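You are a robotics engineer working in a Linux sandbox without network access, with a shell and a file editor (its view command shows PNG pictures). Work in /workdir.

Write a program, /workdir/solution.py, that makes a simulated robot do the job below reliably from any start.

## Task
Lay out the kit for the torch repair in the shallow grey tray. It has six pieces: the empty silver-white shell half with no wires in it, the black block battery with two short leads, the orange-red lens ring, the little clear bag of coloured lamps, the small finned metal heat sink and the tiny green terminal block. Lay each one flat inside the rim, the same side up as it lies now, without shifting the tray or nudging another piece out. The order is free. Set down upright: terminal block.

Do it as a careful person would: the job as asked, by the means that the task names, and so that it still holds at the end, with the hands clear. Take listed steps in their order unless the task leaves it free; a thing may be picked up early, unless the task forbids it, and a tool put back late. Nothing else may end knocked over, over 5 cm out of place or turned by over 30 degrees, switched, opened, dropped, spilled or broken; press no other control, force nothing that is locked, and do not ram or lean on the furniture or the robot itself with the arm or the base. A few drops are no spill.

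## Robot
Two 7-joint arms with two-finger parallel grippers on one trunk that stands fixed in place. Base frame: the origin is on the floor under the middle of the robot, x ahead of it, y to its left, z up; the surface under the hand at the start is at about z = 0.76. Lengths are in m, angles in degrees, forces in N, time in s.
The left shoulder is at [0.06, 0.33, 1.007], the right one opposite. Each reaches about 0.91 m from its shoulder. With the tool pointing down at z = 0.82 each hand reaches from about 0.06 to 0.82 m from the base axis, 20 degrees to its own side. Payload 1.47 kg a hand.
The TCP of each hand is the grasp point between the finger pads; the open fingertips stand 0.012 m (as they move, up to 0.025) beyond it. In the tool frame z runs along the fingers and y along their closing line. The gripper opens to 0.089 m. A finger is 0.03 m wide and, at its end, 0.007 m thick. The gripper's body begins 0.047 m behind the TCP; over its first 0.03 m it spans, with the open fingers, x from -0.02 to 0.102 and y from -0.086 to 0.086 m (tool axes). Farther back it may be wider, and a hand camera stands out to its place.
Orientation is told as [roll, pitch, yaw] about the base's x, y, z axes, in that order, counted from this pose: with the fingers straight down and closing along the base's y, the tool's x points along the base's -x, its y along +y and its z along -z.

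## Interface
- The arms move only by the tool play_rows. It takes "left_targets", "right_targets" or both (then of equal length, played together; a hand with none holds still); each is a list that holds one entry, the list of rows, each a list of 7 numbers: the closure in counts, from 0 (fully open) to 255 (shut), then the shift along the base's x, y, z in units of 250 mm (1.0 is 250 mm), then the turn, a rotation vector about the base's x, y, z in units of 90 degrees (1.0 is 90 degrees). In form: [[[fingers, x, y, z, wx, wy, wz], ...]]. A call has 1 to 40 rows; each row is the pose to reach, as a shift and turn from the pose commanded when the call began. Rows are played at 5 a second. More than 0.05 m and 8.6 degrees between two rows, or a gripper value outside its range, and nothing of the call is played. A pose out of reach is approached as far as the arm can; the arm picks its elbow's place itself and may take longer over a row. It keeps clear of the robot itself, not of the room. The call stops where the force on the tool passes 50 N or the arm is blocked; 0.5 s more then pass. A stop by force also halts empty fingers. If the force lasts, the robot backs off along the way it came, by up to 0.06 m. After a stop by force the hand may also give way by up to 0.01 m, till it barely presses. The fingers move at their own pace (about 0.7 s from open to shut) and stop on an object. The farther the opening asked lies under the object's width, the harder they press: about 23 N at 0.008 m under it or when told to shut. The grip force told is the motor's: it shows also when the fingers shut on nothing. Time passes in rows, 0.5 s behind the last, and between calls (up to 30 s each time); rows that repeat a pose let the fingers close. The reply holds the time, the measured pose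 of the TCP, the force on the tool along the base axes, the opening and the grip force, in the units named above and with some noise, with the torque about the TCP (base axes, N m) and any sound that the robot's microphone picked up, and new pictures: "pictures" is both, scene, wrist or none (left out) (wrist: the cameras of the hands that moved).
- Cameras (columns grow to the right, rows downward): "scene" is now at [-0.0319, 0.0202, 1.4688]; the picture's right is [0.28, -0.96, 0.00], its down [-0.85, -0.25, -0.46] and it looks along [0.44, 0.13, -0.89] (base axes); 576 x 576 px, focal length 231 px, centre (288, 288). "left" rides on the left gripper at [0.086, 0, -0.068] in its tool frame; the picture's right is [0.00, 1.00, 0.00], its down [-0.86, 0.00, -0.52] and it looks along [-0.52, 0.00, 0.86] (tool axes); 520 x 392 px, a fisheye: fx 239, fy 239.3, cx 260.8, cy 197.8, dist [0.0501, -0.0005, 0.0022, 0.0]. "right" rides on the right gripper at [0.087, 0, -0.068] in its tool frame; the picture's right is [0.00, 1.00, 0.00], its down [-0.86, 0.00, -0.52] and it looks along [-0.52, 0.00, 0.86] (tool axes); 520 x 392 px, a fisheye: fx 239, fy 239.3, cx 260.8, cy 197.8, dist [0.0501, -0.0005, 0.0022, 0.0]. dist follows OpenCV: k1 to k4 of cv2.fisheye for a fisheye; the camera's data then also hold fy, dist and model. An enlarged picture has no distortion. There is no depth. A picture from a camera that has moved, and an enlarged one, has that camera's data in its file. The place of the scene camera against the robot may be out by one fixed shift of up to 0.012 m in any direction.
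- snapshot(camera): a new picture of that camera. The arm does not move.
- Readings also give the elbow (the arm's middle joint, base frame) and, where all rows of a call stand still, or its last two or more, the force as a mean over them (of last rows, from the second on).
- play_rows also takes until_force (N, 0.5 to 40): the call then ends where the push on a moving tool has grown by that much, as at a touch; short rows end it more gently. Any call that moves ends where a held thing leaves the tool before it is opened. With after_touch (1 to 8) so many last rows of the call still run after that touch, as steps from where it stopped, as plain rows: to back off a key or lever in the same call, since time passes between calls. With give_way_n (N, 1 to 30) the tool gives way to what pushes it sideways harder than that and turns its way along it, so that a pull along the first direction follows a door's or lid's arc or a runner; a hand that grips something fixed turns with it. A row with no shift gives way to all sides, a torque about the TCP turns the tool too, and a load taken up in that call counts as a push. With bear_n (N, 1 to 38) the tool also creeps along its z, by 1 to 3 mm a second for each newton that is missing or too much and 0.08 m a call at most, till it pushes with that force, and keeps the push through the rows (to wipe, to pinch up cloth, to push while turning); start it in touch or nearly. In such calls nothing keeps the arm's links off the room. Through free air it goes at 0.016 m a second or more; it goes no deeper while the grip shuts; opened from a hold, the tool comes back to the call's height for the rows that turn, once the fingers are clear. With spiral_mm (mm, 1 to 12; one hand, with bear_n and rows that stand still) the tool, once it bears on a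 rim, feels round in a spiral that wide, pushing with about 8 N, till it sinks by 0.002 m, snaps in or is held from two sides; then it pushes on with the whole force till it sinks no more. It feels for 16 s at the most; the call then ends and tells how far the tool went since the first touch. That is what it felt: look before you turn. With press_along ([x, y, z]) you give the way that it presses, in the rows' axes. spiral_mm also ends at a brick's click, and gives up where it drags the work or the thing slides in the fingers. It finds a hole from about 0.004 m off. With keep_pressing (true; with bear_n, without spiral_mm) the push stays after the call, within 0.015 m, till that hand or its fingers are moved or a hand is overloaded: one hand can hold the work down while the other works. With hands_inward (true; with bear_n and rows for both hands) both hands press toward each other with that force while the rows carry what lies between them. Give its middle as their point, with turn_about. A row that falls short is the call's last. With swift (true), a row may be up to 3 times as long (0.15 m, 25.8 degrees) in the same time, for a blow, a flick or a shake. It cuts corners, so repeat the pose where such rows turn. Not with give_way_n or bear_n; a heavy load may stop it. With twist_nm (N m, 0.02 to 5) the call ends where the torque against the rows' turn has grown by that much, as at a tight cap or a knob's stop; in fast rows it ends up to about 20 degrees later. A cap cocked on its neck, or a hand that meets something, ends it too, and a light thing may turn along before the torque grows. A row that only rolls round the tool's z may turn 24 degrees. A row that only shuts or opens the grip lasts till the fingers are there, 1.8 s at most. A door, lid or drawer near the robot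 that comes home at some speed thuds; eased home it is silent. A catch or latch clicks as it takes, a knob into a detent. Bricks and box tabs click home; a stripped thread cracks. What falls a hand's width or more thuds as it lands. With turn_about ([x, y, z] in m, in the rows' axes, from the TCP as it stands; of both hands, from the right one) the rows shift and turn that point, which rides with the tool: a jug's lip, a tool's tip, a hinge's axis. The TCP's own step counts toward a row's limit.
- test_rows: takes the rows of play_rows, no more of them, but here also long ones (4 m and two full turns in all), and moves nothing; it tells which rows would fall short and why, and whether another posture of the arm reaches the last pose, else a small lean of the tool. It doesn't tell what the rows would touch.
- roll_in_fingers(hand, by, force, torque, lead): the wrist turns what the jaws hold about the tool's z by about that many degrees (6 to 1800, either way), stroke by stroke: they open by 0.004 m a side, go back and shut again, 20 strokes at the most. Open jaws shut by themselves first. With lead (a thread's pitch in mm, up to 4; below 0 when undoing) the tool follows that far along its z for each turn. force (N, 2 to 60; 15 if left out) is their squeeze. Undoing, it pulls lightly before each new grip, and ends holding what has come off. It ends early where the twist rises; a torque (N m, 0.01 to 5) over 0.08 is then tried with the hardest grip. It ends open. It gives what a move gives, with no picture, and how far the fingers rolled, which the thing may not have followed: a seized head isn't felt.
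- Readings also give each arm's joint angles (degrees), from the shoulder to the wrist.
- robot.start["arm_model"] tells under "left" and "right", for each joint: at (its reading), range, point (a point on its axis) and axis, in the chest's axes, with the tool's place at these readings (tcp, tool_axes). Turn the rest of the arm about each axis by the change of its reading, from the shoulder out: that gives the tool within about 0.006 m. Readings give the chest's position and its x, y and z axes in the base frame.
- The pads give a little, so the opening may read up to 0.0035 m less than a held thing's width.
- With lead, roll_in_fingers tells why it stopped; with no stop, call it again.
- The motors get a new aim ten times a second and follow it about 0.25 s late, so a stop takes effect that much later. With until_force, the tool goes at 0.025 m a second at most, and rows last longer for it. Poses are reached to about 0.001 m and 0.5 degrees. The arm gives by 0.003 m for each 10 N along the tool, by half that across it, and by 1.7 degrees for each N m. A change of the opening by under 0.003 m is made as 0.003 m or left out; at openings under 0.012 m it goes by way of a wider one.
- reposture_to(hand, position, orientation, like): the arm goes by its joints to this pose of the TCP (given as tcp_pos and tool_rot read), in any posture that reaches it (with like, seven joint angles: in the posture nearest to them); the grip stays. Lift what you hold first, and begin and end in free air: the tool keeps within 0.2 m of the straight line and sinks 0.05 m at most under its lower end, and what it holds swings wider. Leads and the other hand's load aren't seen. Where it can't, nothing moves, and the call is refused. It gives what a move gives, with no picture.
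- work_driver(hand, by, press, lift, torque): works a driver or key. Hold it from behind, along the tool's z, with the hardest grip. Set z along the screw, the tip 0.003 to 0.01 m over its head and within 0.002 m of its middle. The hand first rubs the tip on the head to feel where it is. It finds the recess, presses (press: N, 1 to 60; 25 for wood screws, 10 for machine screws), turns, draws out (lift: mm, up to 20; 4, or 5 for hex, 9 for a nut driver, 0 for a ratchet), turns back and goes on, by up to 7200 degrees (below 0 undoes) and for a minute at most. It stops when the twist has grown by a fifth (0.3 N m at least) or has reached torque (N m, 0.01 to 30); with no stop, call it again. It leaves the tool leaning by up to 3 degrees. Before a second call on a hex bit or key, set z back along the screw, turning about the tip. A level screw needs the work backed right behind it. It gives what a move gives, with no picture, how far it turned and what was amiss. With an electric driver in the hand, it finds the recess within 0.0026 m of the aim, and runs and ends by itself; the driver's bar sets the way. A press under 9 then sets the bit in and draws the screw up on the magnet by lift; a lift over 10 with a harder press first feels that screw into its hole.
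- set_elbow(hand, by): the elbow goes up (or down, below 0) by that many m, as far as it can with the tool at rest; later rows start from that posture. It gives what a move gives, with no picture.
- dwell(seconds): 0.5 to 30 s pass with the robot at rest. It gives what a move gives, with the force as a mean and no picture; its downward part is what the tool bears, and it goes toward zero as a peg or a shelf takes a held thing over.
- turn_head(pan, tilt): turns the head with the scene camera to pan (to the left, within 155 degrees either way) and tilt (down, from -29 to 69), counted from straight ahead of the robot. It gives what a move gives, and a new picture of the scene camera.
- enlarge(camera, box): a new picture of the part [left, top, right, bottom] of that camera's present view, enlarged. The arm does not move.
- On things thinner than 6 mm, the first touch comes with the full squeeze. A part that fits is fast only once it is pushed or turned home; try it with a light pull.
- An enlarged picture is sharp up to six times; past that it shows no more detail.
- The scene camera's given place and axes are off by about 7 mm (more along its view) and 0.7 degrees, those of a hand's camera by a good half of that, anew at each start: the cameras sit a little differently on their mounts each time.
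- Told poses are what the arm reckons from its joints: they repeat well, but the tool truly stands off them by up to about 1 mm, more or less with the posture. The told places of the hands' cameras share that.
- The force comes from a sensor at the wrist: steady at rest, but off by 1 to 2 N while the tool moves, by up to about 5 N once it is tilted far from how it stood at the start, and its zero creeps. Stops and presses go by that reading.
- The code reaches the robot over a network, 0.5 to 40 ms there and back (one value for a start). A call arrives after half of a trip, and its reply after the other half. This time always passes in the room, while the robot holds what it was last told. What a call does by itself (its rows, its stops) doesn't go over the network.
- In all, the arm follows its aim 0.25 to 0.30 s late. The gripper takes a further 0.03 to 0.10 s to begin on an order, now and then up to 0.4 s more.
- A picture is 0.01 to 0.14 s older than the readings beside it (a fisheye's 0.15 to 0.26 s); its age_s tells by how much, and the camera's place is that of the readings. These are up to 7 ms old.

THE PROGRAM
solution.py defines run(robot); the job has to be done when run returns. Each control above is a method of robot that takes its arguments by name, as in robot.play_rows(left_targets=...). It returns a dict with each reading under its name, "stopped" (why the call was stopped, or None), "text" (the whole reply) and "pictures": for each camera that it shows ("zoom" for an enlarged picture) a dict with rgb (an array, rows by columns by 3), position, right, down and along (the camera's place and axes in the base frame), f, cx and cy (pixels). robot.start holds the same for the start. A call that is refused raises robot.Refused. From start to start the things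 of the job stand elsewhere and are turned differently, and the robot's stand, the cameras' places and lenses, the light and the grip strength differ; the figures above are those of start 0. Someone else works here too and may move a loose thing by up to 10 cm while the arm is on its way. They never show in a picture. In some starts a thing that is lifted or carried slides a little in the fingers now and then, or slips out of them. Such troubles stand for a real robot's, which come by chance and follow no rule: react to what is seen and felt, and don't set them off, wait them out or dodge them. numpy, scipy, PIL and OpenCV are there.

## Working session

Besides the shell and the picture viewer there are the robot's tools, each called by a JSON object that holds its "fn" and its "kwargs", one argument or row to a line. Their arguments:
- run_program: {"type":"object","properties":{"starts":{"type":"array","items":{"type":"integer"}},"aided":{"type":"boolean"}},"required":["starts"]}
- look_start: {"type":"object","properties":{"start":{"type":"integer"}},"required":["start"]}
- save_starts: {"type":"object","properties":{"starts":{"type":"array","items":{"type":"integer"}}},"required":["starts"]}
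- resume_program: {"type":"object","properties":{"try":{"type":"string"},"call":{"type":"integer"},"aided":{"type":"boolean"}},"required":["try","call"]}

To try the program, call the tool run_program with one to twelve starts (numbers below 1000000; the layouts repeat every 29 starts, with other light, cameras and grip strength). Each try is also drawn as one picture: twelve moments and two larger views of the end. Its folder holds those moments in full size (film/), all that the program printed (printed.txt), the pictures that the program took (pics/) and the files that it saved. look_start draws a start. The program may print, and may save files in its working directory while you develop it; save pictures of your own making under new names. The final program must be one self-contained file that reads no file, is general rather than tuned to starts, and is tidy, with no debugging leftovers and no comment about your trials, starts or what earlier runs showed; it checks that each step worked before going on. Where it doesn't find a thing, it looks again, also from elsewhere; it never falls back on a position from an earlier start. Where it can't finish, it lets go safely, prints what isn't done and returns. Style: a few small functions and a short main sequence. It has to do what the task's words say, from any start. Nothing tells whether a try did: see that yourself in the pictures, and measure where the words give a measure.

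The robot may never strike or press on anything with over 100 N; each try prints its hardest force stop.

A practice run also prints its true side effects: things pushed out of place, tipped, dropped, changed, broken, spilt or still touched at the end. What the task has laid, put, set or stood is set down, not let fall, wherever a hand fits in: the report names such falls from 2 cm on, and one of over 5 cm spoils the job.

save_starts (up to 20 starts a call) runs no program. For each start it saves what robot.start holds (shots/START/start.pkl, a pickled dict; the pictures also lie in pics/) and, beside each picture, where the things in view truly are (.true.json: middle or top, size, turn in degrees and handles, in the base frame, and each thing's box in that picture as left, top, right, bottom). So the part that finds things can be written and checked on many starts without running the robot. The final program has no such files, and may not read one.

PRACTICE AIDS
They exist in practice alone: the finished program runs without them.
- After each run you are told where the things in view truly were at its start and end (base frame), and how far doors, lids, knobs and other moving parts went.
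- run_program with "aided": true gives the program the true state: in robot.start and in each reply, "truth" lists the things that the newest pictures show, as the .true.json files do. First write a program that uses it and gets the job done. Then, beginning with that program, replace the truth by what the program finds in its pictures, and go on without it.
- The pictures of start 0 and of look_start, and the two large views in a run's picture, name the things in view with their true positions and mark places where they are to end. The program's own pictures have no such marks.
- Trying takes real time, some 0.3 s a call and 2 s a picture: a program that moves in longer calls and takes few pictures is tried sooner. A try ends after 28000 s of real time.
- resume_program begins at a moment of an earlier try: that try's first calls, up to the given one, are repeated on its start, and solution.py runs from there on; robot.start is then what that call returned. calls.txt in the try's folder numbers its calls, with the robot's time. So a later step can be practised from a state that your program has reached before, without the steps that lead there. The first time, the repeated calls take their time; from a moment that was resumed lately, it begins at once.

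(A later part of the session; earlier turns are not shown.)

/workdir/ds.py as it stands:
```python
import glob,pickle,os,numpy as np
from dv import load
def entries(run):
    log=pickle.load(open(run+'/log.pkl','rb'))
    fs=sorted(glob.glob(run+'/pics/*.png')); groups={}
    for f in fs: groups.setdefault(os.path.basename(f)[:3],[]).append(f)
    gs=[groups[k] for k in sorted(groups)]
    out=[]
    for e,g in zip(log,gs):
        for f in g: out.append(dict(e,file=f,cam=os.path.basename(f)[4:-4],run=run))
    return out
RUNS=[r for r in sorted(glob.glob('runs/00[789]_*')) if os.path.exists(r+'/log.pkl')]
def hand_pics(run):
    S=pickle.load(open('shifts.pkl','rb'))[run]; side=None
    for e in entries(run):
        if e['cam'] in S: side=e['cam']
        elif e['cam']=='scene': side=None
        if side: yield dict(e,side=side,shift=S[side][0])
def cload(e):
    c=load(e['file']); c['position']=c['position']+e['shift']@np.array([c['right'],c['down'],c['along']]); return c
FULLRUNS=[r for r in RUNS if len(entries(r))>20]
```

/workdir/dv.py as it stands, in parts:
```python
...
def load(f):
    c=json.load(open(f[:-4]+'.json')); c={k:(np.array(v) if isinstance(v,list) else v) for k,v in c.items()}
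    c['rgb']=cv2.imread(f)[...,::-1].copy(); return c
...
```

```bash
cd /workdir && ls -la && cat vision.py
```

```text
total 142680
drwxr-xr-x  7 agent agent      4096 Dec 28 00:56 .
drwxr-xr-x 22 root  root       4096 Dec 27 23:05 ..
-rw-r--r--  1 agent agent     10031 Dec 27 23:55 aided.py
-rw-r--r--  1 agent agent      1290 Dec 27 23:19 base_explore.txt
-rw-r--r--  1 agent agent      1875 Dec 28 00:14 cal.py
-rw-r--r--  1 agent agent 145836570 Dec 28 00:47 cand.pkl
-rw-r--r--  1 agent agent       940 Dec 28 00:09 ds.py
-rw-r--r--  1 agent agent      1530 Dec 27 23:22 dv.py
-rw-r--r--  1 agent agent      1157 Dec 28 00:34 ev_hand.py
-rw-r--r--  1 agent agent      1142 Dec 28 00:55 ev_hand2.py
-rw-r--r--  1 agent agent      1697 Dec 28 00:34 ev_scene.py
-rw-r--r--  1 agent agent       777 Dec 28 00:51 ev_scene2.py
-rw-r--r--  1 agent agent     15007 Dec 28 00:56 h0.pkl
-rw-r--r--  1 agent agent     14987 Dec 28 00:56 h1.pkl
-rw-r--r--  1 agent agent       506 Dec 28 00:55 hs.sh
-rw-r--r--  1 agent agent      1920 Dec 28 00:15 lay.py
-rw-r--r--  1 agent agent      1249 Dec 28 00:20 lay2.py
-rw-r--r--  1 agent agent       125 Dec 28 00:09 mk.py
-rw-r--r--  1 agent agent      7167 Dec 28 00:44 per.py
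drwxr-xr-x  2 agent agent      4096 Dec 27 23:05 pics
drwxr-xr-x 39 agent agent      4096 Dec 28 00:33 runs
-rw-r--r--  1 agent agent       687 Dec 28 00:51 sc.sh
-rw-r--r--  1 agent agent     15912 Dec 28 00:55 sc0.pkl
-rw-r--r--  1 agent agent     14802 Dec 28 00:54 sc1.pkl
-rw-r--r--  1 agent agent      3040 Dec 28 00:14 shifts.pkl
drwxr-xr-x 42 agent agent      4096 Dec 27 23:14 shots
-rw-r--r--  1 agent agent      5608 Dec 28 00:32 solution.py
drwxr-xr-x  3 agent agent      4096 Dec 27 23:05 start0
-rw-r--r--  1 agent agent      1077 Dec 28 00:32 survey.py
-rw-r--r--  1 agent agent       455 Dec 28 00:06 t1.py
-rw-r--r--  1 agent agent       896 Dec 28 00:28 t10.py
-rw-r--r--  1 agent agent       743 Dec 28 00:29 t11.py
-rw-r--r--  1 agent agent      1191 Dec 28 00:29 t12.py
-rw-r--r--  1 agent agent       591 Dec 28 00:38 t13.py
-rw-r--r--  1 agent agent      1284 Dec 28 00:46 t14.py
-rw-r--r--  1 agent agent       991 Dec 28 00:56 t15.py
-rw-r--r--  1 agent agent       748 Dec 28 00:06 t2.py
-rw-r--r--  1 agent agent       932 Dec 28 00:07 t3.py
-rw-r--r--  1 agent agent       747 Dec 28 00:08 t4.py
-rw-r--r--  1 agent agent       917 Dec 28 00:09 t5.py
-rw-r--r--  1 agent agent      1049 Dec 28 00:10 t6.py
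-rw-r--r--  1 agent agent       905 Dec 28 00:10 t7.py
-rw-r--r--  1 agent agent      1222 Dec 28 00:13 t8.py
-rw-r--r--  1 agent agent      1065 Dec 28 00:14 t9.py
-rw-r--r--  1 agent agent       813 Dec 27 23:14 tab.py
drwxr-xr-x  2 agent agent      4096 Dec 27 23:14 v
-rw-r--r--  1 agent agent      8292 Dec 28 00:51 vision.py
-rw-r--r--  1 agent agent      1082 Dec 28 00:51 vv.py
"""Lays the six pieces of the torch repair kit in the grey tray.

Places are (x, y, yaw) and tool poses (x, y, z, yaw, pitch, roll), in metres and degrees.
Each thing is drawn in millimetres about its grasp point; the jaws close along its y.
"""
from collections import namedtuple

import cv2
import numpy as np
from scipy.spatial.transform import Rotation

TABLE = 0.76
TRAY_FLOOR = TABLE + 0.004


def box(length, width, x=0, y=0):
    return np.array([(-1, -1), (1, -1), (1, 1), (-1, 1), (-1, -1)]) * [length / 2, width / 2] + [x, y]


def circle(radius):
    angles = np.linspace(0, 2 * np.pi, 37)
    return radius * np.stack([np.cos(angles), np.sin(angles)], -1)


def spin(points, yaw):
    cos, sin = np.cos(np.radians(yaw)), np.sin(np.radians(yaw))
    return np.asarray(points) @ np.array([[cos, sin], [-sin, cos]])


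def wrap(angle, period=360):
    return (angle + period / 2) % period - period / 2


# A mark is a cue that shows within or along some outlines, at each of the given heights.
Mark = namedtuple('Mark', 'cue heights outlines')
Thing = namedtuple('Thing', 'name size symmetry slot least_score marks')

SHELL_RIM = np.array([(45, 27), (40, 26), (34, 23), (28, 20), (21, 18.7), (-55, 18.3), (-51, -18.3), (36, -18.3),
                      (46, -21), (57, -25)])
FINS = [np.array([(-10, y), (10, y)]) for y in np.linspace(-10.5, 10.5, 13)]

TRAY = Thing('tray', (200, 150, 25), 180, None, 0.5, [Mark('edge', [24], [box(197, 147)])])
PIECES = [
    Thing('heat sink', (20, 22, 13), 180, (73, 15, 0), 0.4,
          [Mark('edge', [13], FINS), Mark('edge', [1], [box(20, 22)]), Mark('busy', [2, 13], [box(20, 22)])]),
    Thing('lens ring', (50, 50, 11), 1, (6, 33, 90), 0.3,
          [Mark('red', [0, 5, 11], [circle(25), circle(21.5)])]),
    Thing('battery', (42, 22, 20), 180, (55, -24, 90), 0.68,
          [Mark('dark', [0, 20], [box(41.5, 21.5)])]),
    Thing('bag of lamps', (52, 34, 12), 360, (3, -36, 90), 0.3,
          [Mark('red', [6], [box(9, 5, 0.8, 8.3)]), Mark('green', [6], [box(9, 5, -0.6, -3)]),
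           Mark('amber', [6], [box(9, 5, 8.1, -9)])]),
    Thing('shell half', (115, 39, 23), 360, (-55, -4, 90), 0.56,
          [Mark('edge', [18], [SHELL_RIM]), Mark('grey', [12], [box(90, 34, -5)])]),
    Thing('terminal block', (20, 10, 13), 180, (61, 48, 90), 0.4,
          [Mark('green', [0, 13], [box(20, 10)])]),
]


# ---------------------------------------------------------------- seeing

def axes(camera):
    return np.array([camera['right'], camera['down'], camera['along']])


def project(camera, points):
    x, y, z = np.moveaxis((np.asarray(points) - camera['position']) @ axes(camera).T, -1, 0)
    if camera.get('model') == 'fisheye':
        off_axis = np.hypot(x, y) + 1e-9
        angle = np.arctan2(off_axis, z)
        scale = angle * np.polyval([*camera['dist'][::-1], 1], angle ** 2) / off_axis
    else:
        scale = 1 / np.maximum(z, 1e-3)
    return camera['cx'] + camera['f'] * scale * x, camera['cy'] + camera.get('fy', camera['f']) * scale * y


def sample(image, u, v):
    return cv2.remap(image, np.float32(u - 0.5), np.float32(v - 0.5), cv2.INTER_LINEAR,
                     borderMode=cv2.BORDER_REPLICATE)


def blur(image, sigma):
    return cv2.GaussianBlur(image, (0, 0), sigma)


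def plan_view(picture, xs, ys, z):
    """The picture laid onto the level z, scaled so that the ground is white, and where it has data."""
    u, v = project(picture, np.stack(np.broadcast_arrays(xs, ys[:, None], z), -1))
    rows, columns = picture['rgb'].shape[:2]
    seen = (u > 2) & (v > 2) & (u < columns - 2) & (v < rows - 2)
    pixels_per_cell = np.median(np.hypot(np.diff(u), np.diff(v)))
    view = sample(blur(picture['rgb'], np.clip(0.3 * pixels_per_cell, 0.1, 3)), u, v).astype('f4') + 1
    colours = view[seen][::7] if seen.sum() > 100 else np.ones((10, 3))
    ground = np.argsort(colours.sum(1))[len(colours) * 55 // 100:len(colours) * 9 // 10]
    return view / colours[ground].mean(0), seen


def cue_map(cue, view, seen, grain):
    """How strongly each cell shows the cue, up to 1. Edges are vectors at twice their normal's angle."""
    shade = np.log(view.mean(-1) + 0.15)
    if cue == 'edge':
        dy, dx = np.gradient(blur(shade, 0.4 / grain), grain)
        weight = seen / (dx * dx + dy * dy + 0.025 ** 2)
        return blur(np.dstack([(dx * dx - dy * dy) * weight, 2 * dx * dy * weight]), 0.7 / grain)
    detail = (blur(shade, 0.4 / grain) - blur(shade, 1.2 / grain)) ** 2
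    if cue == 'busy':
        return seen * (1 - 1 / (1 + blur(detail, 1 / grain) / 0.03 ** 2))
    if cue == 'grey':
        view = blur(view, 1 / grain)
        plain = np.clip(2.5 - 10 * np.ptp(view, axis=-1) / view.max(-1), 0, 1) * np.clip(view.max(-1) / 0.15 - 2, 0, 1)
        return seen * (2 * plain - 1) * (1 - 1 / (1 + blur(detail, 3 / grain) / 0.02 ** 2))
    if cue == 'dark':
        return seen * np.clip((0.5 - view.max(-1)) / 0.15, 0, 1)
    r, g, b = np.moveaxis(view / (view.max(-1, keepdims=True) + 0.1), -1, 0)
    if cue == 'green':
        across_screws = np.ones((int(4 / grain) | 1,) * 2)
        return seen * cv2.morphologyEx(np.clip((g - np.maximum(r, b)) / 0.2, 0, 1), cv2.MORPH_CLOSE, across_screws)
    return seen * np.clip((r - np.maximum(g, b)) / 0.3 if cue == 'red' else (np.minimum(r, g) - b) / 0.25, 0, 1)


def stencil(mark, yaw, grain, half):
    """Weights that score a cue map: along the outlines for edges, else inside against the surround."""
    lines = [np.round((spin(outline, yaw) / grain + half) * 16).astype('i4') for outline in mark.outlines]
    if mark.cue == 'edge':
        field = np.zeros((2 * half + 1, 2 * half + 1, 2), 'f4')
        for line in lines:
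            for a, b in zip(line, line[1:]):
                twice = 2 * np.arctan2(*(b - a)[::-1])
                cv2.line(field, a.tolist(), b.tolist(), (-np.cos(twice), -np.sin(twice)), shift=4)
        return field / np.linalg.norm(field, axis=-1).sum()
    inside = cv2.fillPoly(np.zeros((2 * half + 1,) * 2, 'u1'), lines, 1, shift=4)
    away = cv2.distanceTransform(1 - inside, cv2.DIST_L2, 3) * grain
    surround = (away > 1.25) & (away < 5)
    penalty = {'grey': 0, 'busy': 1}.get(mark.cue, 1.75)
    return np.float32(inside / inside.sum() - penalty * surround / surround.sum())


def radius(thing):
    return np.hypot(*thing.size[:2]) / 2


def matches(picture, thing, centre, reach, ground, grain, yaws, count):
    """The best few (score, place) of the thing within reach of the centre, on a grid of grain mm."""
    half = int((radius(thing) + 5) / grain) + 1
    cells = np.round(np.ones(2) * reach * 1000 / grain) + half
    xs, ys = (middle + np.arange(-n, n + 1) * grain / 1000 for middle, n in zip(centre, cells))
    layers = [np.float32(np.min([cue_map(mark.cue, *plan_view(picture, xs, ys, ground + height / 1000), grain)
                                 for height in mark.heights], 0)) for mark in thing.marks]
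    best, best_yaw = -1, 0
    for yaw in yaws:
        fits = [cv2.matchTemplate(layer, stencil(mark, yaw, grain, half), cv2.TM_CCORR)
                for layer, mark in zip(layers, thing.marks)]
        score = np.prod(np.maximum(fits, 0.02), 0) ** (1 / len(fits))
        best, best_yaw = np.maximum(score, best), np.where(score > best, yaw, best_yaw)
    found = []
    for _ in range(count):
        row, column = np.unravel_index(best.argmax(), best.shape)
        found.append((float(best[row, column]), np.array([xs[column + half], ys[row + half], best_yaw[row, column]])))
        cv2.circle(best, (int(column), int(row)), int(radius(thing) / grain), -1, -1)
    return [match for match in found if match[0] > 0]


def locate(picture, thing, centre, reach, ground=TABLE, share=1.0):
    """Places where the picture shows the thing with at least that share of its usual score, best first."""
    grain = max(0.8, radius(thing) / 45)
    step = min(np.degrees(2.5 * grain / radius(thing)), 10)
    rough = matches(picture, thing, centre, reach, ground, grain, np.arange(0, thing.symmetry, step), 3)
    fine = [matches(picture, thing, place, 0.005, ground, 0.6, place[2] + np.linspace(-step, step, 9), 1)[0]
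            for _, place in rough]
    return [place for score, place in sorted(fine, key=lambda match: -match[0]) if score >= share * thing.least_score]
```

```bash
cd /workdir && cat aided.py && echo ------------- && cat cal.py && echo ------------- && cat survey.py && echo ------------- && cat vv.py
```

```text
import pickle
import numpy as np
from scipy.spatial.transform import Rotation as Rot

np.set_printoptions(suppress=True)
TABLE=0.76; FLOOR=0.764; FULL=0.0888
DOWN=Rot.from_matrix(np.diag([-1.,1,-1]))
LOG=[]; TRUTH={}
def note(tag,r):
    for t in r.get('truth',[]):
        if 'centre' in t and 'size' in t: TRUTH[t['name']]=t
        if 'top' in t and t['name']=='parts tray': TRUTH[t['name']]=dict(t,centre=t['top'])
    if r.get('pictures'):
        LOG.append(dict(tag=tag,cams=list(r['pictures']),truth=dict(TRUTH),seen=[t['name'] for t in r.get('truth',[])],arms={h:dict(a.state) for h,a in ARMS.items()}))
    return r
ARMS={}
def wrap(a,p=360): return (a+p/2)%p-p/2
def turn(yaw,lean=0): return Rot.from_euler('xyz',[0,lean,yaw],degrees=True)
def rot2(a):
    c,s=np.cos(np.radians(a)),np.sin(np.radians(a)); return np.array([[c,-s],[s,c]])
def tip(w): return 0.0255-0.055+np.sqrt(0.055**2-((w-0.017)/2)**2)
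def project(c,p):
    d=np.asarray(p)-c['position']; x,y,z=d@c['right'],d@c['down'],d@c['along']
    if c.get('model')=='fisheye':
        r=np.hypot(x,y)+1e-12; t=np.arctan2(r,z); k=c['dist']; td=t*(1+k[0]*t**2+k[1]*t**4+k[2]*t**6)
        return c['cx']+c['f']*td*x/r, c['cy']+c['fy']*td*y/r
    return c['cx']+c['f']*x/z, c['cy']+c['f']*y/z
class Arm:
    def __init__(s,robot,side):
        s.robot,s.side=robot,side; s.sign=1 if side=='left' else -1
        s.opening=FULL; s.yaw=0; s.read(robot.start); ARMS[side]=s
    def read(s,r):
        s.state={k[len(s.side)+1:]:v for k,v in r.items() if k.startswith(s.side+'_')}
        s.pos=np.array(s.state['tcp_pos']); e=s.state['tool_rot']
        s.rot=Rot.from_euler('xyz',e,degrees=True); s.yaw+=wrap(e[2]-s.yaw); s.width=s.state['width']
        s.pose=np.array([*s.pos,s.yaw,e[1]]); s.reply=r
    def bearing(s,p): return np.degrees(np.arctan2(p[1]-0.33*s.sign,p[0]-0.06))
    def rows(s,path):
        g=float(np.clip(255*(1-s.opening/FULL),0,255))
        out=[]
        for p in path:
            w=(turn(*p[3:])*s.rot.inv()).as_rotvec(degrees=True)
            if abs(p[3]-s.yaw)>90 and w[2]*(p[3]-s.yaw)<0: w=w*(1-360/np.linalg.norm(w))
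            out.append([g,*map(float,(p[:3]-s.pos)/0.25),*map(float,w/90)])
        return [out]
    def path(s,poses,step,deg):
        out=[]; a=s.pose
        for b in map(np.array,poses):
            n=int(max(1,np.ceil(np.linalg.norm((b-a)[:3])/step),np.ceil(np.linalg.norm((b-a)[3:])/deg)))
            o=np.array([.06,.33*s.sign])
            pa,pb=[np.array([np.hypot(*(p[:2]-o)),np.radians(s.bearing(p)),*p[2:]]) for p in (a,b)]
            n=int(max(n,np.ceil(np.linalg.norm((pb-pa)[:3]*[1,max(pa[0],pb[0]),1])/step)))
            for i in range(n):
                q=pa+(pb-pa)*(i+1)/n; out.append(np.array([o[0]+q[0]*np.cos(q[1]),o[1]+q[0]*np.sin(q[1]),*q[2:]]))
            a=b
        return out
    def move(s,*poses,opening=None,step=0.04,tag='',**k):
        if opening is not None: s.opening=opening
        path=s.path(poses or [s.pose],step,7.5)
        for i in range(0,len(path),22):
            kk=dict(k)
            if i+22<len(path): kk.pop('pictures',None)
            r=s.robot.play_rows(**{s.side+'_targets':s.rows(path[i:i+22])},**kk); s.read(r); note(tag,r)
            s.yaw=path[min(i+21,len(path)-1)][3] if not r['stopped'] else s.yaw; s.read(r)
            if r['stopped']: break
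        print('   ',s.side,tag,np.round(path[-1],4),'err',np.round(s.pose-path[-1],4),'w',s.width,s.state['grip_force'],s.state['contact_force'],s.state['joint angles'],'el',s.state['elbow'][2],r['time_s'],(r['stopped'] or '')[:150],[l for l in r['text'].split('\n') if 'sound' in l or 'heard' in l])
        return r['stopped']
    def reaches(s,*poses):
        r=s.robot.test_rows(**{s.side+'_targets':s.rows(s.path(poses,.15,45))})
        if 'every row is in reach' not in r['text']: print('   test',r['text'])
        return 'every row is in reach' in r['text']
    def park(s):
        s.move([*s.pos[:2],max(s.pos[2],0.95),s.yaw,s.pose[4]],opening=FULL,tag='rise')
        r=s.robot.reposture_to(hand=s.side,position=[0.3,0.6*s.sign,1.05],orientation=[0,0,150*s.sign],like=[-48,-18,0,124,0,75,-74])
        s.yaw=150*s.sign; s.read(r); print('   park',s.side,s.pose,s.state['joint angles'],r['time_s'],r['stopped'])
    def look(s,tag,p,half):
        r=note(tag,s.robot.snapshot(camera=s.side)); c=r['pictures'][s.side]
        u,v=project(c,p); u=np.clip(u,half,520-half); v=np.clip(v,half,392-half)
        note(tag,s.robot.enlarge(camera=s.side,box=[int(u-half),int(v-half),int(u+half),int(v+half)]))
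# name: grasp point, closing direction, width, height, slot(u,v), closing direction in the tray
P={'upper torch shell':((-.005,.002),90,.039,.023,(-.030,.0345),90),
   'lens ring':((0,0),0,.05,.011,(-.052,-.033),0),
   'small parts bag':((0,0),0,.034,.012,(.060,-.033),0),
   'torch battery':((-.008,-.0095),90,.0215,.02,(.008,-.031),0),
   'used heat sink':((0,0),0,.022,.013,(.062,.048),0),
   'terminal block':((0,0),90,.01,.013,(.062,.014),0)}
def at(xy,z,yaw,lean,w):
    R=turn(yaw,lean)*DOWN; l=np.radians(lean)
    o=R.apply([-0.009*min(1,lean/15),0,tip(w)])
    return np.array([xy[0]-o[0],xy[1]-o[1],z+tip(w)*np.cos(l)+0.015*np.sin(l),yaw,lean])
def tray():
    for t in TRUTH.values():
        if t['name']=='parts tray': return t
def plan(name,arms,tr):
    g,cd,w,h,slot,sd=P[name]; t=TRUTH[name]
    xy=np.array(t['centre'][:2])+rot2(t['yaw'])@g
    to=np.array(tr[:2])+rot2(tr[2])@slot
    opts=[]
    for a in arms:
        b=a.bearing(xy); dist=np.hypot(xy[0]-.06,xy[1]-.33*a.sign)
        if name=='lens ring': ys=[b+180*a.sign]; lean=float(np.clip(np.degrees(np.arcsin(np.clip((dist-0.67)/.28,0,1))),0,35))
        else: ys=[t['yaw']+cd-90+k*180 for k in range(-3,4)]; lean=0
        for y in ys:
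            r1=a.sign*(y-b)
            for y2 in [tr[2]+sd-90+k*180 for k in range(-4,5)]:
                r2=a.sign*(y2-a.bearing(to))
                if 35<r1<325 and 35<r2<325: opts.append((dist*1000+(1000 if dist<.215 else 0)+.3*abs(r1-120)+.3*abs(y2-y),a,y,y2,lean))
    for c,a,y,y2,lean in sorted(opts,key=lambda o:o[0]):
        for o in arms:
            if o is not a and o.pos[1]*o.sign<.59: o.park()
        if a.reaches(at(xy,TABLE+.15,y,lean,w),at(xy,TABLE,y,lean,w),at(xy,TABLE+.05,y,lean,w),at(to,TABLE+.05,y2,lean,w),at(to,TABLE,y2,lean,w),at(to,TABLE+.08,y2,lean,w)): return a,xy,y,y2,lean
def show(name):
    t=TRUTH[name]; tr=TRUTH['parts tray']
    print('  TRUTH',name,t['centre'],t['yaw'],t['tilt'],t['foot_top_z'],'in tray',np.round(rot2(-tr['yaw'])@(np.array(t['centre'][:2])-tr['centre'][:2]),4),'tray',tr['centre'],tr['yaw'])
def survey(robot,tag):
    r=note(tag,robot.turn_head(pan=0,tilt=58)); c=r['pictures']['scene']
    for x,ys in ((.33,(-.38,-.13,.13,.38,.6)),(.55,(-.33,-.05,.25,.55)),(.78,(-.2,.15))):
        for y in ys:
            u,v=project(c,[x,y,TABLE]); note(tag,robot.enlarge(camera='scene',box=[int(u-56),int(v-56),int(u+56),int(v+56)]))
def do(robot,name,arms):
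    g,cd,w,h,slot,sd=P[name]
    def trp():
        t=TRUTH['parts tray']; return [*t['centre'][:2],t['yaw']]
    for k in range(4):
        show(name)
        a,xy,y,y2,lean=plan(name,arms,trp())
        for o in arms:
            if o is not a and o.pos[1]*o.sign<.59: o.park()
        wo=w+.014
        far=np.linalg.norm(a.pos[:2]-xy)>.11 or abs(a.yaw-y)>30
        a.move(*([[*a.pos[:2],max(a.pos[2],.88),a.yaw,a.pose[4]],at(xy,TABLE+.11,y,lean,w)] if far else []),at(xy,TABLE+.048,y,lean,w),opening=FULL,tag='hover')
        a.look('pre:'+name,[*xy,TABLE+h/2],130 if 'shell' in name else 80)
        t=TRUTH[name]
        if np.linalg.norm(np.array(t['centre'][:2])+rot2(t['yaw'])@g-xy)>.002: print('  MOVED'); continue
        a.move(at(xy,TABLE+h+.008,y,lean,wo),opening=wo,tag='near:'+name)
        a.look('near:'+name,[*xy,TABLE+h/2],130 if 'shell' in name else 80)
        t=TRUTH[name]
        if np.linalg.norm(np.array(t['centre'][:2])+rot2(t['yaw'])@g-xy)<.002: break
        print('  MOVED late'); a.move(a.pose+[0,0,.03,0,0])
    a.move(at(xy,TABLE-.003,y,lean,wo),until_force=3,tag='down',step=.004)
    dz=a.pos[2]-at(xy,TABLE,y,lean,wo)[2]
    a.move(at(xy,TABLE+dz+.001,y,lean,w),tag='back')
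    a.move(opening=w-.008,tag='shut:'+name); show(name)
    w=a.width; H=.048 if name in('lens ring','upper torch shell') else .036
    tr=trp(); to=np.array(tr[:2])+rot2(tr[2])@slot
    st=a.move(at(xy,TABLE+H,y,lean,w),step=.012,tag='lift:'+name,pictures='wrist'); show(name)
    if not st: st=a.move(at(to,TABLE+H,y2,lean,w),step=.03,tag='carry')
    if not st:
        a.look('held:'+name,a.pos+[0,0,-.02],130 if 'shell' in name else 80); show(name)
        st=a.move(at(to,FLOOR-.004,y2,lean,w),until_force=3,tag='set',step=.004)
    if st and 'force' not in st:
        print('  LOST',name,a.pos[2]); a.move(a.pose+[0,0,.04,0,0],opening=FULL,tag='lost',pictures='both'); a.look('lost:'+name,[*a.pos[:2],TABLE],110); show(name); return False
    a.move(opening=w+.009,tag='open')
    a.move(a.pose+[0,0,.035,0,0],step=.012,tag='up')
    a.move(a.pose+[0,0,.02,0,0],opening=FULL,tag='up')
    a.look('post:'+name,[*to,FLOOR+h/2],130 if 'shell' in name else 80); show(name)
    if name in ('lens ring','terminal block'):
        tr=trp(); a.move([tr[0],tr[1],.95,a.yaw,0],tag='tray'); a.look('tray',[tr[0],tr[1],FLOOR],170)
    return True
def run(robot):
    arms=[Arm(robot,'left'),Arm(robot,'right')]
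    note('start',robot.start)
    try:
        for a in arms: a.park()
        survey(robot,'survey')
        for name in P:
            print(name)
            for k in range(3):
                if do(robot,name,arms): break
        for a in arms:
            if a.pos[1]*a.sign<.59: a.park()
        r=note('end',robot.snapshot(camera='scene')); u,v=project(r['pictures']['scene'],TRUTH['parts tray']['centre'])
        note('end',robot.enlarge(camera='scene',box=[int(u-56),int(v-56),int(u+56),int(v+56)]))
        for name in P: show(name)
    finally:
        pickle.dump(LOG,open('log.pkl','wb'))
        print('\n'.join(['-']*60))
-------------
import numpy as np, cv2
from scipy.spatial.transform import Rotation as Rot
from ds import *; from dv import *
def tip(w): return 0.0255-0.055+np.sqrt(0.055**2-((w-0.017)/2)**2)
def edges(w,HW=.015,TH=.007,dz=-.0015):
    h,t=w/2,tip(w)+dz; P=[];N=[]
    for s in(1,-1):
        for a,b,n in (((HW,h+.0015,t),(HW,h+TH-.0015,t),(0,0,1)),((HW-.003,h,t),(-HW+.003,h,t),(0,-1,0)),((-HW,h,t-.004),(-HW,h,t-.025),(0,-1,0)),((HW,h+TH,t-.003),(HW,h+TH,t-.009),(0,1,0))):
            P.append(np.linspace(a,b,8)*[1,s,1]); N.append(np.tile(n,(8,1))*[1,s,1])
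    return np.vstack(P),np.vstack(N)
def calibrate(c,lum,a,**k):
    R=Rot.from_euler('xyz',a['tool_rot'],degrees=True).as_matrix()@np.diag([-1,1,-1.])
    P,N=edges(a['width'],**k); P=P@R.T+a['tcp_pos']; N=N@R.T*.0007
    ax=np.array([c['right'],c['down'],c['along']]); best=np.zeros(3)
    for step,n in((.001,13),(.0002,7)):
        g=best+np.stack(np.meshgrid(*[np.arange(-n,n+1)*step]*3),-1).reshape(-1,3)*[1,1,1.5]
        def at(Q):
            u,v=proj(c,Q[None]-(g@ax)[:,None]); return cv2.remap(lum,(u-.5).astype('f4'),(v-.5).astype('f4'),cv2.INTER_LINEAR)
        s=(at(P+N)-at(P-N)).mean(1); best=g[s.argmax()]
    return best,s.max()
def shifts(run,n=2,**k):
    es=entries(run); out={}
    for h in('left','right'):
        L=[e for e in es if e['cam']==h and e['arms'].get(h,{}).get('width',0)>.088][:n]
        lum=np.max([cv2.cvtColor(load(e['file'])['rgb'],cv2.COLOR_RGB2GRAY) for e in L],0).astype('f4')
        lum=np.minimum(lum/np.percentile(lum,75),1).astype('f4')
        out[h]=calibrate(load(L[0]['file']),lum,L[0]['arms'][h],**k)
    return out
if __name__=='__main__':
    import time
    for r in RUNS:
        if len(entries(r))<20: continue
        t=time.time(); a=shifts(r,1); b=shifts(r,4)
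        print(r[5:],*[f"{np.round(x[h][0]*1000,1)} {x[h][1]:.2f}" for h in a for x in(a,b)],sep=' | ')
-------------
import pickle
import numpy as np
from aided import *
def run(robot):
    arms=[Arm(robot,'left'),Arm(robot,'right')]
    note('start',robot.start)
    for a in arms:
        a.move([*a.pos[:2],max(a.pos[2],0.95),a.yaw,0],opening=FULL,tag='rise')
        r=robot.reposture_to(hand=a.side,position=[0.16,0.66*a.sign,1.05],orientation=[0,0,165*a.sign],like=[-73,-18,0,124,0,75,-84])
        a.yaw=165*a.sign; a.read(r); OUT.append((a.state['joint angles'],r['stopped'],r['time_s']))
    r=note('survey',robot.turn_head(pan=0,tilt=58))
    c=r['pictures']['scene']; uv=np.array([project(c,[x,y,TABLE]) for x in(.19,.87) for y in(-.55,.65)])
    lo,hi=np.maximum(uv.min(0),0),np.minimum(uv.max(0),576); n=np.ceil((hi-lo)/96).astype(int)
    o=np.clip((lo+hi)/2-n*48,0,576-96*n).astype(int); OUT.append((n,o))
    for v in range(n[1]):
        for u in range(n[0]):
            note('survey',robot.enlarge(camera='scene',box=[int(o[0]+96*u),int(o[1]+96*v),int(o[0]+96*u+96),int(o[1]+96*v+96)]))
    pickle.dump(LOG,open('log.pkl','wb')); pickle.dump(OUT,open('out.pkl','wb'))
OUT=[]
-------------
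from ds import *; import vision as V; from vision import *
import os
TN={'parts tray':'tray','upper torch shell':'shell half','lens ring':'lens ring','small parts bag':'bag of lamps','torch battery':'battery','used heat sink':'heat sink','terminal block':'terminal block'}
NT={v:k for k,v in TN.items()}
TH={NT[t.name]:t for t in [TRAY]+PIECES}
def true_place(t):
    n=t['name']; o={'torch battery':(-.008,-.0095),'upper torch shell':(0,-.00195)}.get(n,(0,0))
    return np.array([*(np.array(t['centre'][:2])+spin(o,t['yaw'])),t['yaw']+(90 if n in('small parts bag','used heat sink') else 0)])
def scored(picture, thing, centre, reach, ground=TABLE,n=3):
    grain = max(0.8, radius(thing) / 45)
    step = min(np.degrees(2.5 * grain / radius(thing)), 10)
    rough = matches(picture, thing, centre, reach, ground, grain, np.arange(0, thing.symmetry, step), n)
    return sorted([matches(picture, thing, place, 0.005, ground, 0.6, place[2] + np.linspace(-step, step, 9), 1)[0] for _, place in rough],key=lambda m:-m[0])
np.set_printoptions(precision=2,suppress=True,linewidth=200)
```

View /workdir/start0/pics/000_scene.png

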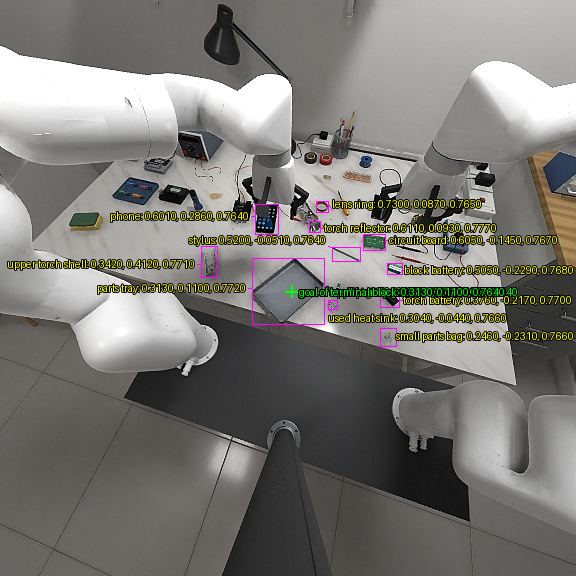

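```bash
cd /workdir && ls runs; ls runs/007* | head -30; cat ds.py dv.py; cat lay2.py; cat tab.py; python3 -c "
import json;d=json.load(open('shots/0/pics/000_scene.true.json'))
for t in (d if isinstance(d,list) else d['things']): print({k:v for k,v in t.items() if k not in('box',)})
" 2>&1 | cut -c1-260
```

```text
002_start1
004_start0
005_start0
006_start0
007_start0
008_start1
008_start10
008_start11
008_start12
008_start2
008_start3
008_start4
008_start5
008_start6
008_start7
008_start8
008_start9
009_start1
009_start11
009_start12
009_start13
009_start14
009_start2
009_start5
009_start8
010_start15
010_start16
010_start17
010_start18
010_start19
010_start20
010_start21
010_start22
010_start23
010_start24
010_start25
010_start26
calls.txt
film
film.png
log.pkl
pics
printed.txt
solution.py
import glob,pickle,os,numpy as np
from dv import load
def entries(run):
    log=pickle.load(open(run+'/log.pkl','rb'))
    fs=sorted(glob.glob(run+'/pics/*.png')); groups={}
    for f in fs: groups.setdefault(os.path.basename(f)[:3],[]).append(f)
    gs=[groups[k] for k in sorted(groups)]
    out=[]
    for e,g in zip(log,gs):
        for f in g: out.append(dict(e,file=f,cam=os.path.basename(f)[4:-4],run=run))
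    return out
RUNS=[r for r in sorted(glob.glob('runs/00[789]_*')) if os.path.exists(r+'/log.pkl')]
def hand_pics(run):
    S=pickle.load(open('shifts.pkl','rb'))[run]; side=None
    for e in entries(run):
        if e['cam'] in S: side=e['cam']
        elif e['cam']=='scene': side=None
        if side: yield dict(e,side=side,shift=S[side][0])
def cload(e):
    c=load(e['file']); c['position']=c['position']+e['shift']@np.array([c['right'],c['down'],c['along']]); return c
FULLRUNS=[r for r in RUNS if len(entries(r))>20]
import numpy as np, cv2, json, glob, pickle
def load(f):
    c=json.load(open(f[:-4]+'.json')); c={k:(np.array(v) if isinstance(v,list) else v) for k,v in c.items()}
    c['rgb']=cv2.imread(f)[...,::-1].copy(); return c
def proj(c,p):
    d=np.asarray(p)-c['position']; x,y,z=d@c['right'],d@c['down'],d@c['along']
    if c.get('model')=='fisheye':
        r=np.hypot(x,y)+1e-12; t=np.arctan2(r,z); k=c['dist']; td=t*(1+k[0]*t**2+k[1]*t**4+k[2]*t**6)
        return c['cx']+c['f']*td*x/r, c['cy']+c['fy']*td*y/r
    return c['cx']+c['f']*x/z, c['cy']+c['f']*y/z
def ortho(c,ctr,yaw,z,half,res,grid=False):
    n=int(round(half/res)); a=np.arange(-n,n+1)*res
    U,V=np.meshgrid(a,-a); cs,sn=np.cos(np.radians(yaw)),np.sin(np.radians(yaw))
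    P=np.stack([ctr[0]+U*cs-V*sn,ctr[1]+U*sn+V*cs,np.full_like(U,z)],-1)
    u,v=proj(c,P)
    im=cv2.remap(c['rgb'],(u-.5).astype('f4'),(v-.5).astype('f4'),cv2.INTER_LINEAR)
    if grid:
        for k in np.arange(-0.2,0.2,0.01):
            for l in np.arange(-0.2,0.2,0.01):
                cv2.circle(im,(int(round(n+k/res)),int(round(n+l/res))),2 if abs(k)<1e-6 or abs(l)<1e-6 else 1,(0,255,255),-1)
    return im
def save(f,im): cv2.imwrite(f,np.ascontiguousarray(im[...,::-1]))
def tile(ims,n):
    h=max(i.shape[0] for i in ims); w=max(i.shape[1] for i in ims)
    ims=[np.pad(i if i.ndim==3 else np.dstack([i]*3),((0,h-i.shape[0]+2),(0,w-i.shape[1]+2),(0,0))) for i in ims]
    ims+=[ims[0]*0]*(-len(ims)%n)
    return np.vstack([np.hstack(ims[i:i+n]) for i in range(0,len(ims),n)])
import sys,time
src=open('lay.py').read().split('rng=np.random')[0]; exec(src)
rng=np.random.default_rng(int(sys.argv[1])); t=time.time(); R=[]
def solve(L):
    order=[l[0] for l in L]; os=[l[1] for l in L]; x0=np.r_[np.array([l[2:] for l in L],float).ravel(),-10]
    r=minimize(lambda x:-x[-1],x0,jac=lambda x:np.r_[np.zeros(12),-1],constraints={'type':'ineq','fun':lambda x:cons(x,os,order)-x[-1]},method='SLSQP',options=dict(maxiter=25))
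    return cons(r.x,os,order).min(),[[n,o,*r.x[2*k:2*k+2]] for k,(n,o) in enumerate(zip(order,os))]
while time.time()-t<480:
    cur=solve([[n,rng.integers(2),*rng.uniform(-1,1,2)*[70,45]] for n in IT]); best=cur
    for it in range(350):
        L=[list(l) for l in cur[1]]; u=rng.random(); i,j=rng.choice(6,2,replace=False)
        if u<.45: L[i][1:]=[rng.integers(2),*rng.uniform(-1,1,2)*[75,50]]
        elif u<.6: L[i][1]=1-L[i][1]
        elif u<.8: L[i][2:],L[j][2:]=L[j][2:],L[i][2:]
        elif max(i,j)<5: L[i],L[j]=L[j],L[i]
        n=solve(L)
        if n[0]>cur[0]-rng.exponential(.3): cur=n
        if cur[0]>best[0]: best=cur
        if time.time()-t>500: break
    R.append(best)
for m,L in sorted(R,key=lambda r:-r[0])[:4]: print('%.1f'%m,[(n,int(o),round(a),round(b)) for n,o,a,b in L])
import json,glob,collections,pickle
allt=collections.defaultdict(dict)
for s in range(40):
    for c in ['scene','left','right']:
        for t in json.load(open(f'shots/{s}/pics/000_{c}.true.json'))['things']:
            if 'centre' in t and 'size' in t: allt[t['name']][s]=t
for n,d in allt.items():
    print('==',n,len(d))
    seen=set()
    for s,t in d.items():
        k=(tuple(t['centre']),tuple(t['size']),t['yaw'],t['tilt'],tuple(t['foot_top_z']))
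        if k in seen: continue
        seen.add(k); print('  ',s,*k)
for s in range(40):
    d=pickle.load(open(f'shots/{s}/start.pkl','rb'))
    print(s,d['left_tcp_pos'],d['left_tool_rot'],d['right_tcp_pos'],d['right_tool_rot'],d['head pan, tilt'],d['chest position'],d['pictures']['scene']['f'],d['pictures']['left']['f'],d['pictures']['right']['f'])
{'name': 'lens ring', 'centre': [0.73, 0.087, 0.765], 'size': [0.051, 0.049, 0.011], 'yaw': -90.0, 'tilt': 0, 'foot_top_z': [0.76, 0.771]}
{'name': 'parts tray', 'top': [0.313, 0.11, 0.764], 'size': [0.194, 0.144], 'yaw': 149.0}
{'name': 'upper torch shell', 'centre': [0.342, 0.412, 0.771], 'size': [0.115, 0.053, 0.023], 'yaw': 29.0, 'tilt': 0, 'foot_top_z': [0.76, 0.783]}
{'name': 'torch battery', 'centre': [0.376, -0.217, 0.77], 'size': [0.058, 0.041, 0.02], 'yaw': 51.0, 'tilt': 0, 'foot_top_z': [0.76, 0.78]}
{'name': 'small parts bag', 'centre': [0.246, -0.231, 0.766], 'size': [0.034, 0.052, 0.012], 'yaw': -59.0, 'tilt': 0, 'foot_top_z': [0.76, 0.772]}
{'name': 'used heat sink', 'centre': [0.304, -0.044, 0.766], 'size': [0.022, 0.02, 0.013], 'yaw': 59.0, 'tilt': 0, 'foot_top_z': [0.76, 0.773]}
{'name': 'terminal block', 'centre': [0.376, -0.05, 0.766], 'size': [0.02, 0.01, 0.013], 'yaw': -5.0, 'tilt': 0, 'foot_top_z': [0.76, 0.773]}
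{'name': 'parts tray', 'centre': [0.313, 0.11, 0.772], 'size': [0.2, 0.15, 0.025], 'yaw': 149.0, 'tilt': 0, 'foot_top_z': [0.76, 0.785]}
{'name': 'block battery', 'centre': [0.505, -0.229, 0.768], 'size': [0.048, 0.026, 0.017], 'yaw': 82.0, 'tilt': 0, 'foot_top_z': [0.76, 0.777]}
{'name': 'torch reflector', 'centre': [0.611, 0.093, 0.777], 'size': [0.046, 0.045, 0.023], 'yaw': -58.0, 'tilt': 69, 'foot_top_z': [0.752, 0.802]}
{'name': 'red clip jaw', 'centre': [0.63, 0.171, 0.767], 'handles': [[0.631, 0.177, 0.77]], 'moves': 'turns', 'axis': [-0.96, 0.27, 0.0], 'pivot': [0.627, 0.161, 0.767], 'now': -0.0, 'shut_open': [0.0, 14.0]}
{'name': 'stylus', 'centre': [0.52, -0.051, 0.764], 'size': [0.111, 0.008, 0.007], 'yaw': 75.0, 'tilt': 0, 'foot_top_z': [0.76, 0.767]}
{'name': 'phone', 'centre': [0.601, 0.286, 0.764], 'size': [0.077, 0.153, 0.009], 'yaw': -78.0, 'tilt': 0, 'foot_top_z': [0.76, 0.769]}
{'name': 'volume knob', 'centre': [0.558, 0.364, 0.771], 'handles': [[0.557, 0.364, 0.771]], 'moves': 'turns', 'axis': [0.98, 0.22, 0.0], 'pivot': [0.564, 0.366, 0.771], 'now': 70.0, 'shut_open': [0.0, 270.0]}
{'name': 'circuit board', 'centre': [0.605, -0.145, 0.767], 'size': [0.08, 0.055, 0.014], 'yaw': -84.0, 'tilt': 0, 'foot_top_z': [0.76, 0.774]}
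{'name': 'bass knob', 'centre': [0.554, 0.383, 0.771], 'handles': [[0.553, 0.383, 0.771]], 'moves': 'turns', 'axis': [0.98, 0.22, 0.0], 'pivot': [0.56, 0.385, 0.771], 'now': -0.0, 'shut_open': [-135.0, 135.0]}
```

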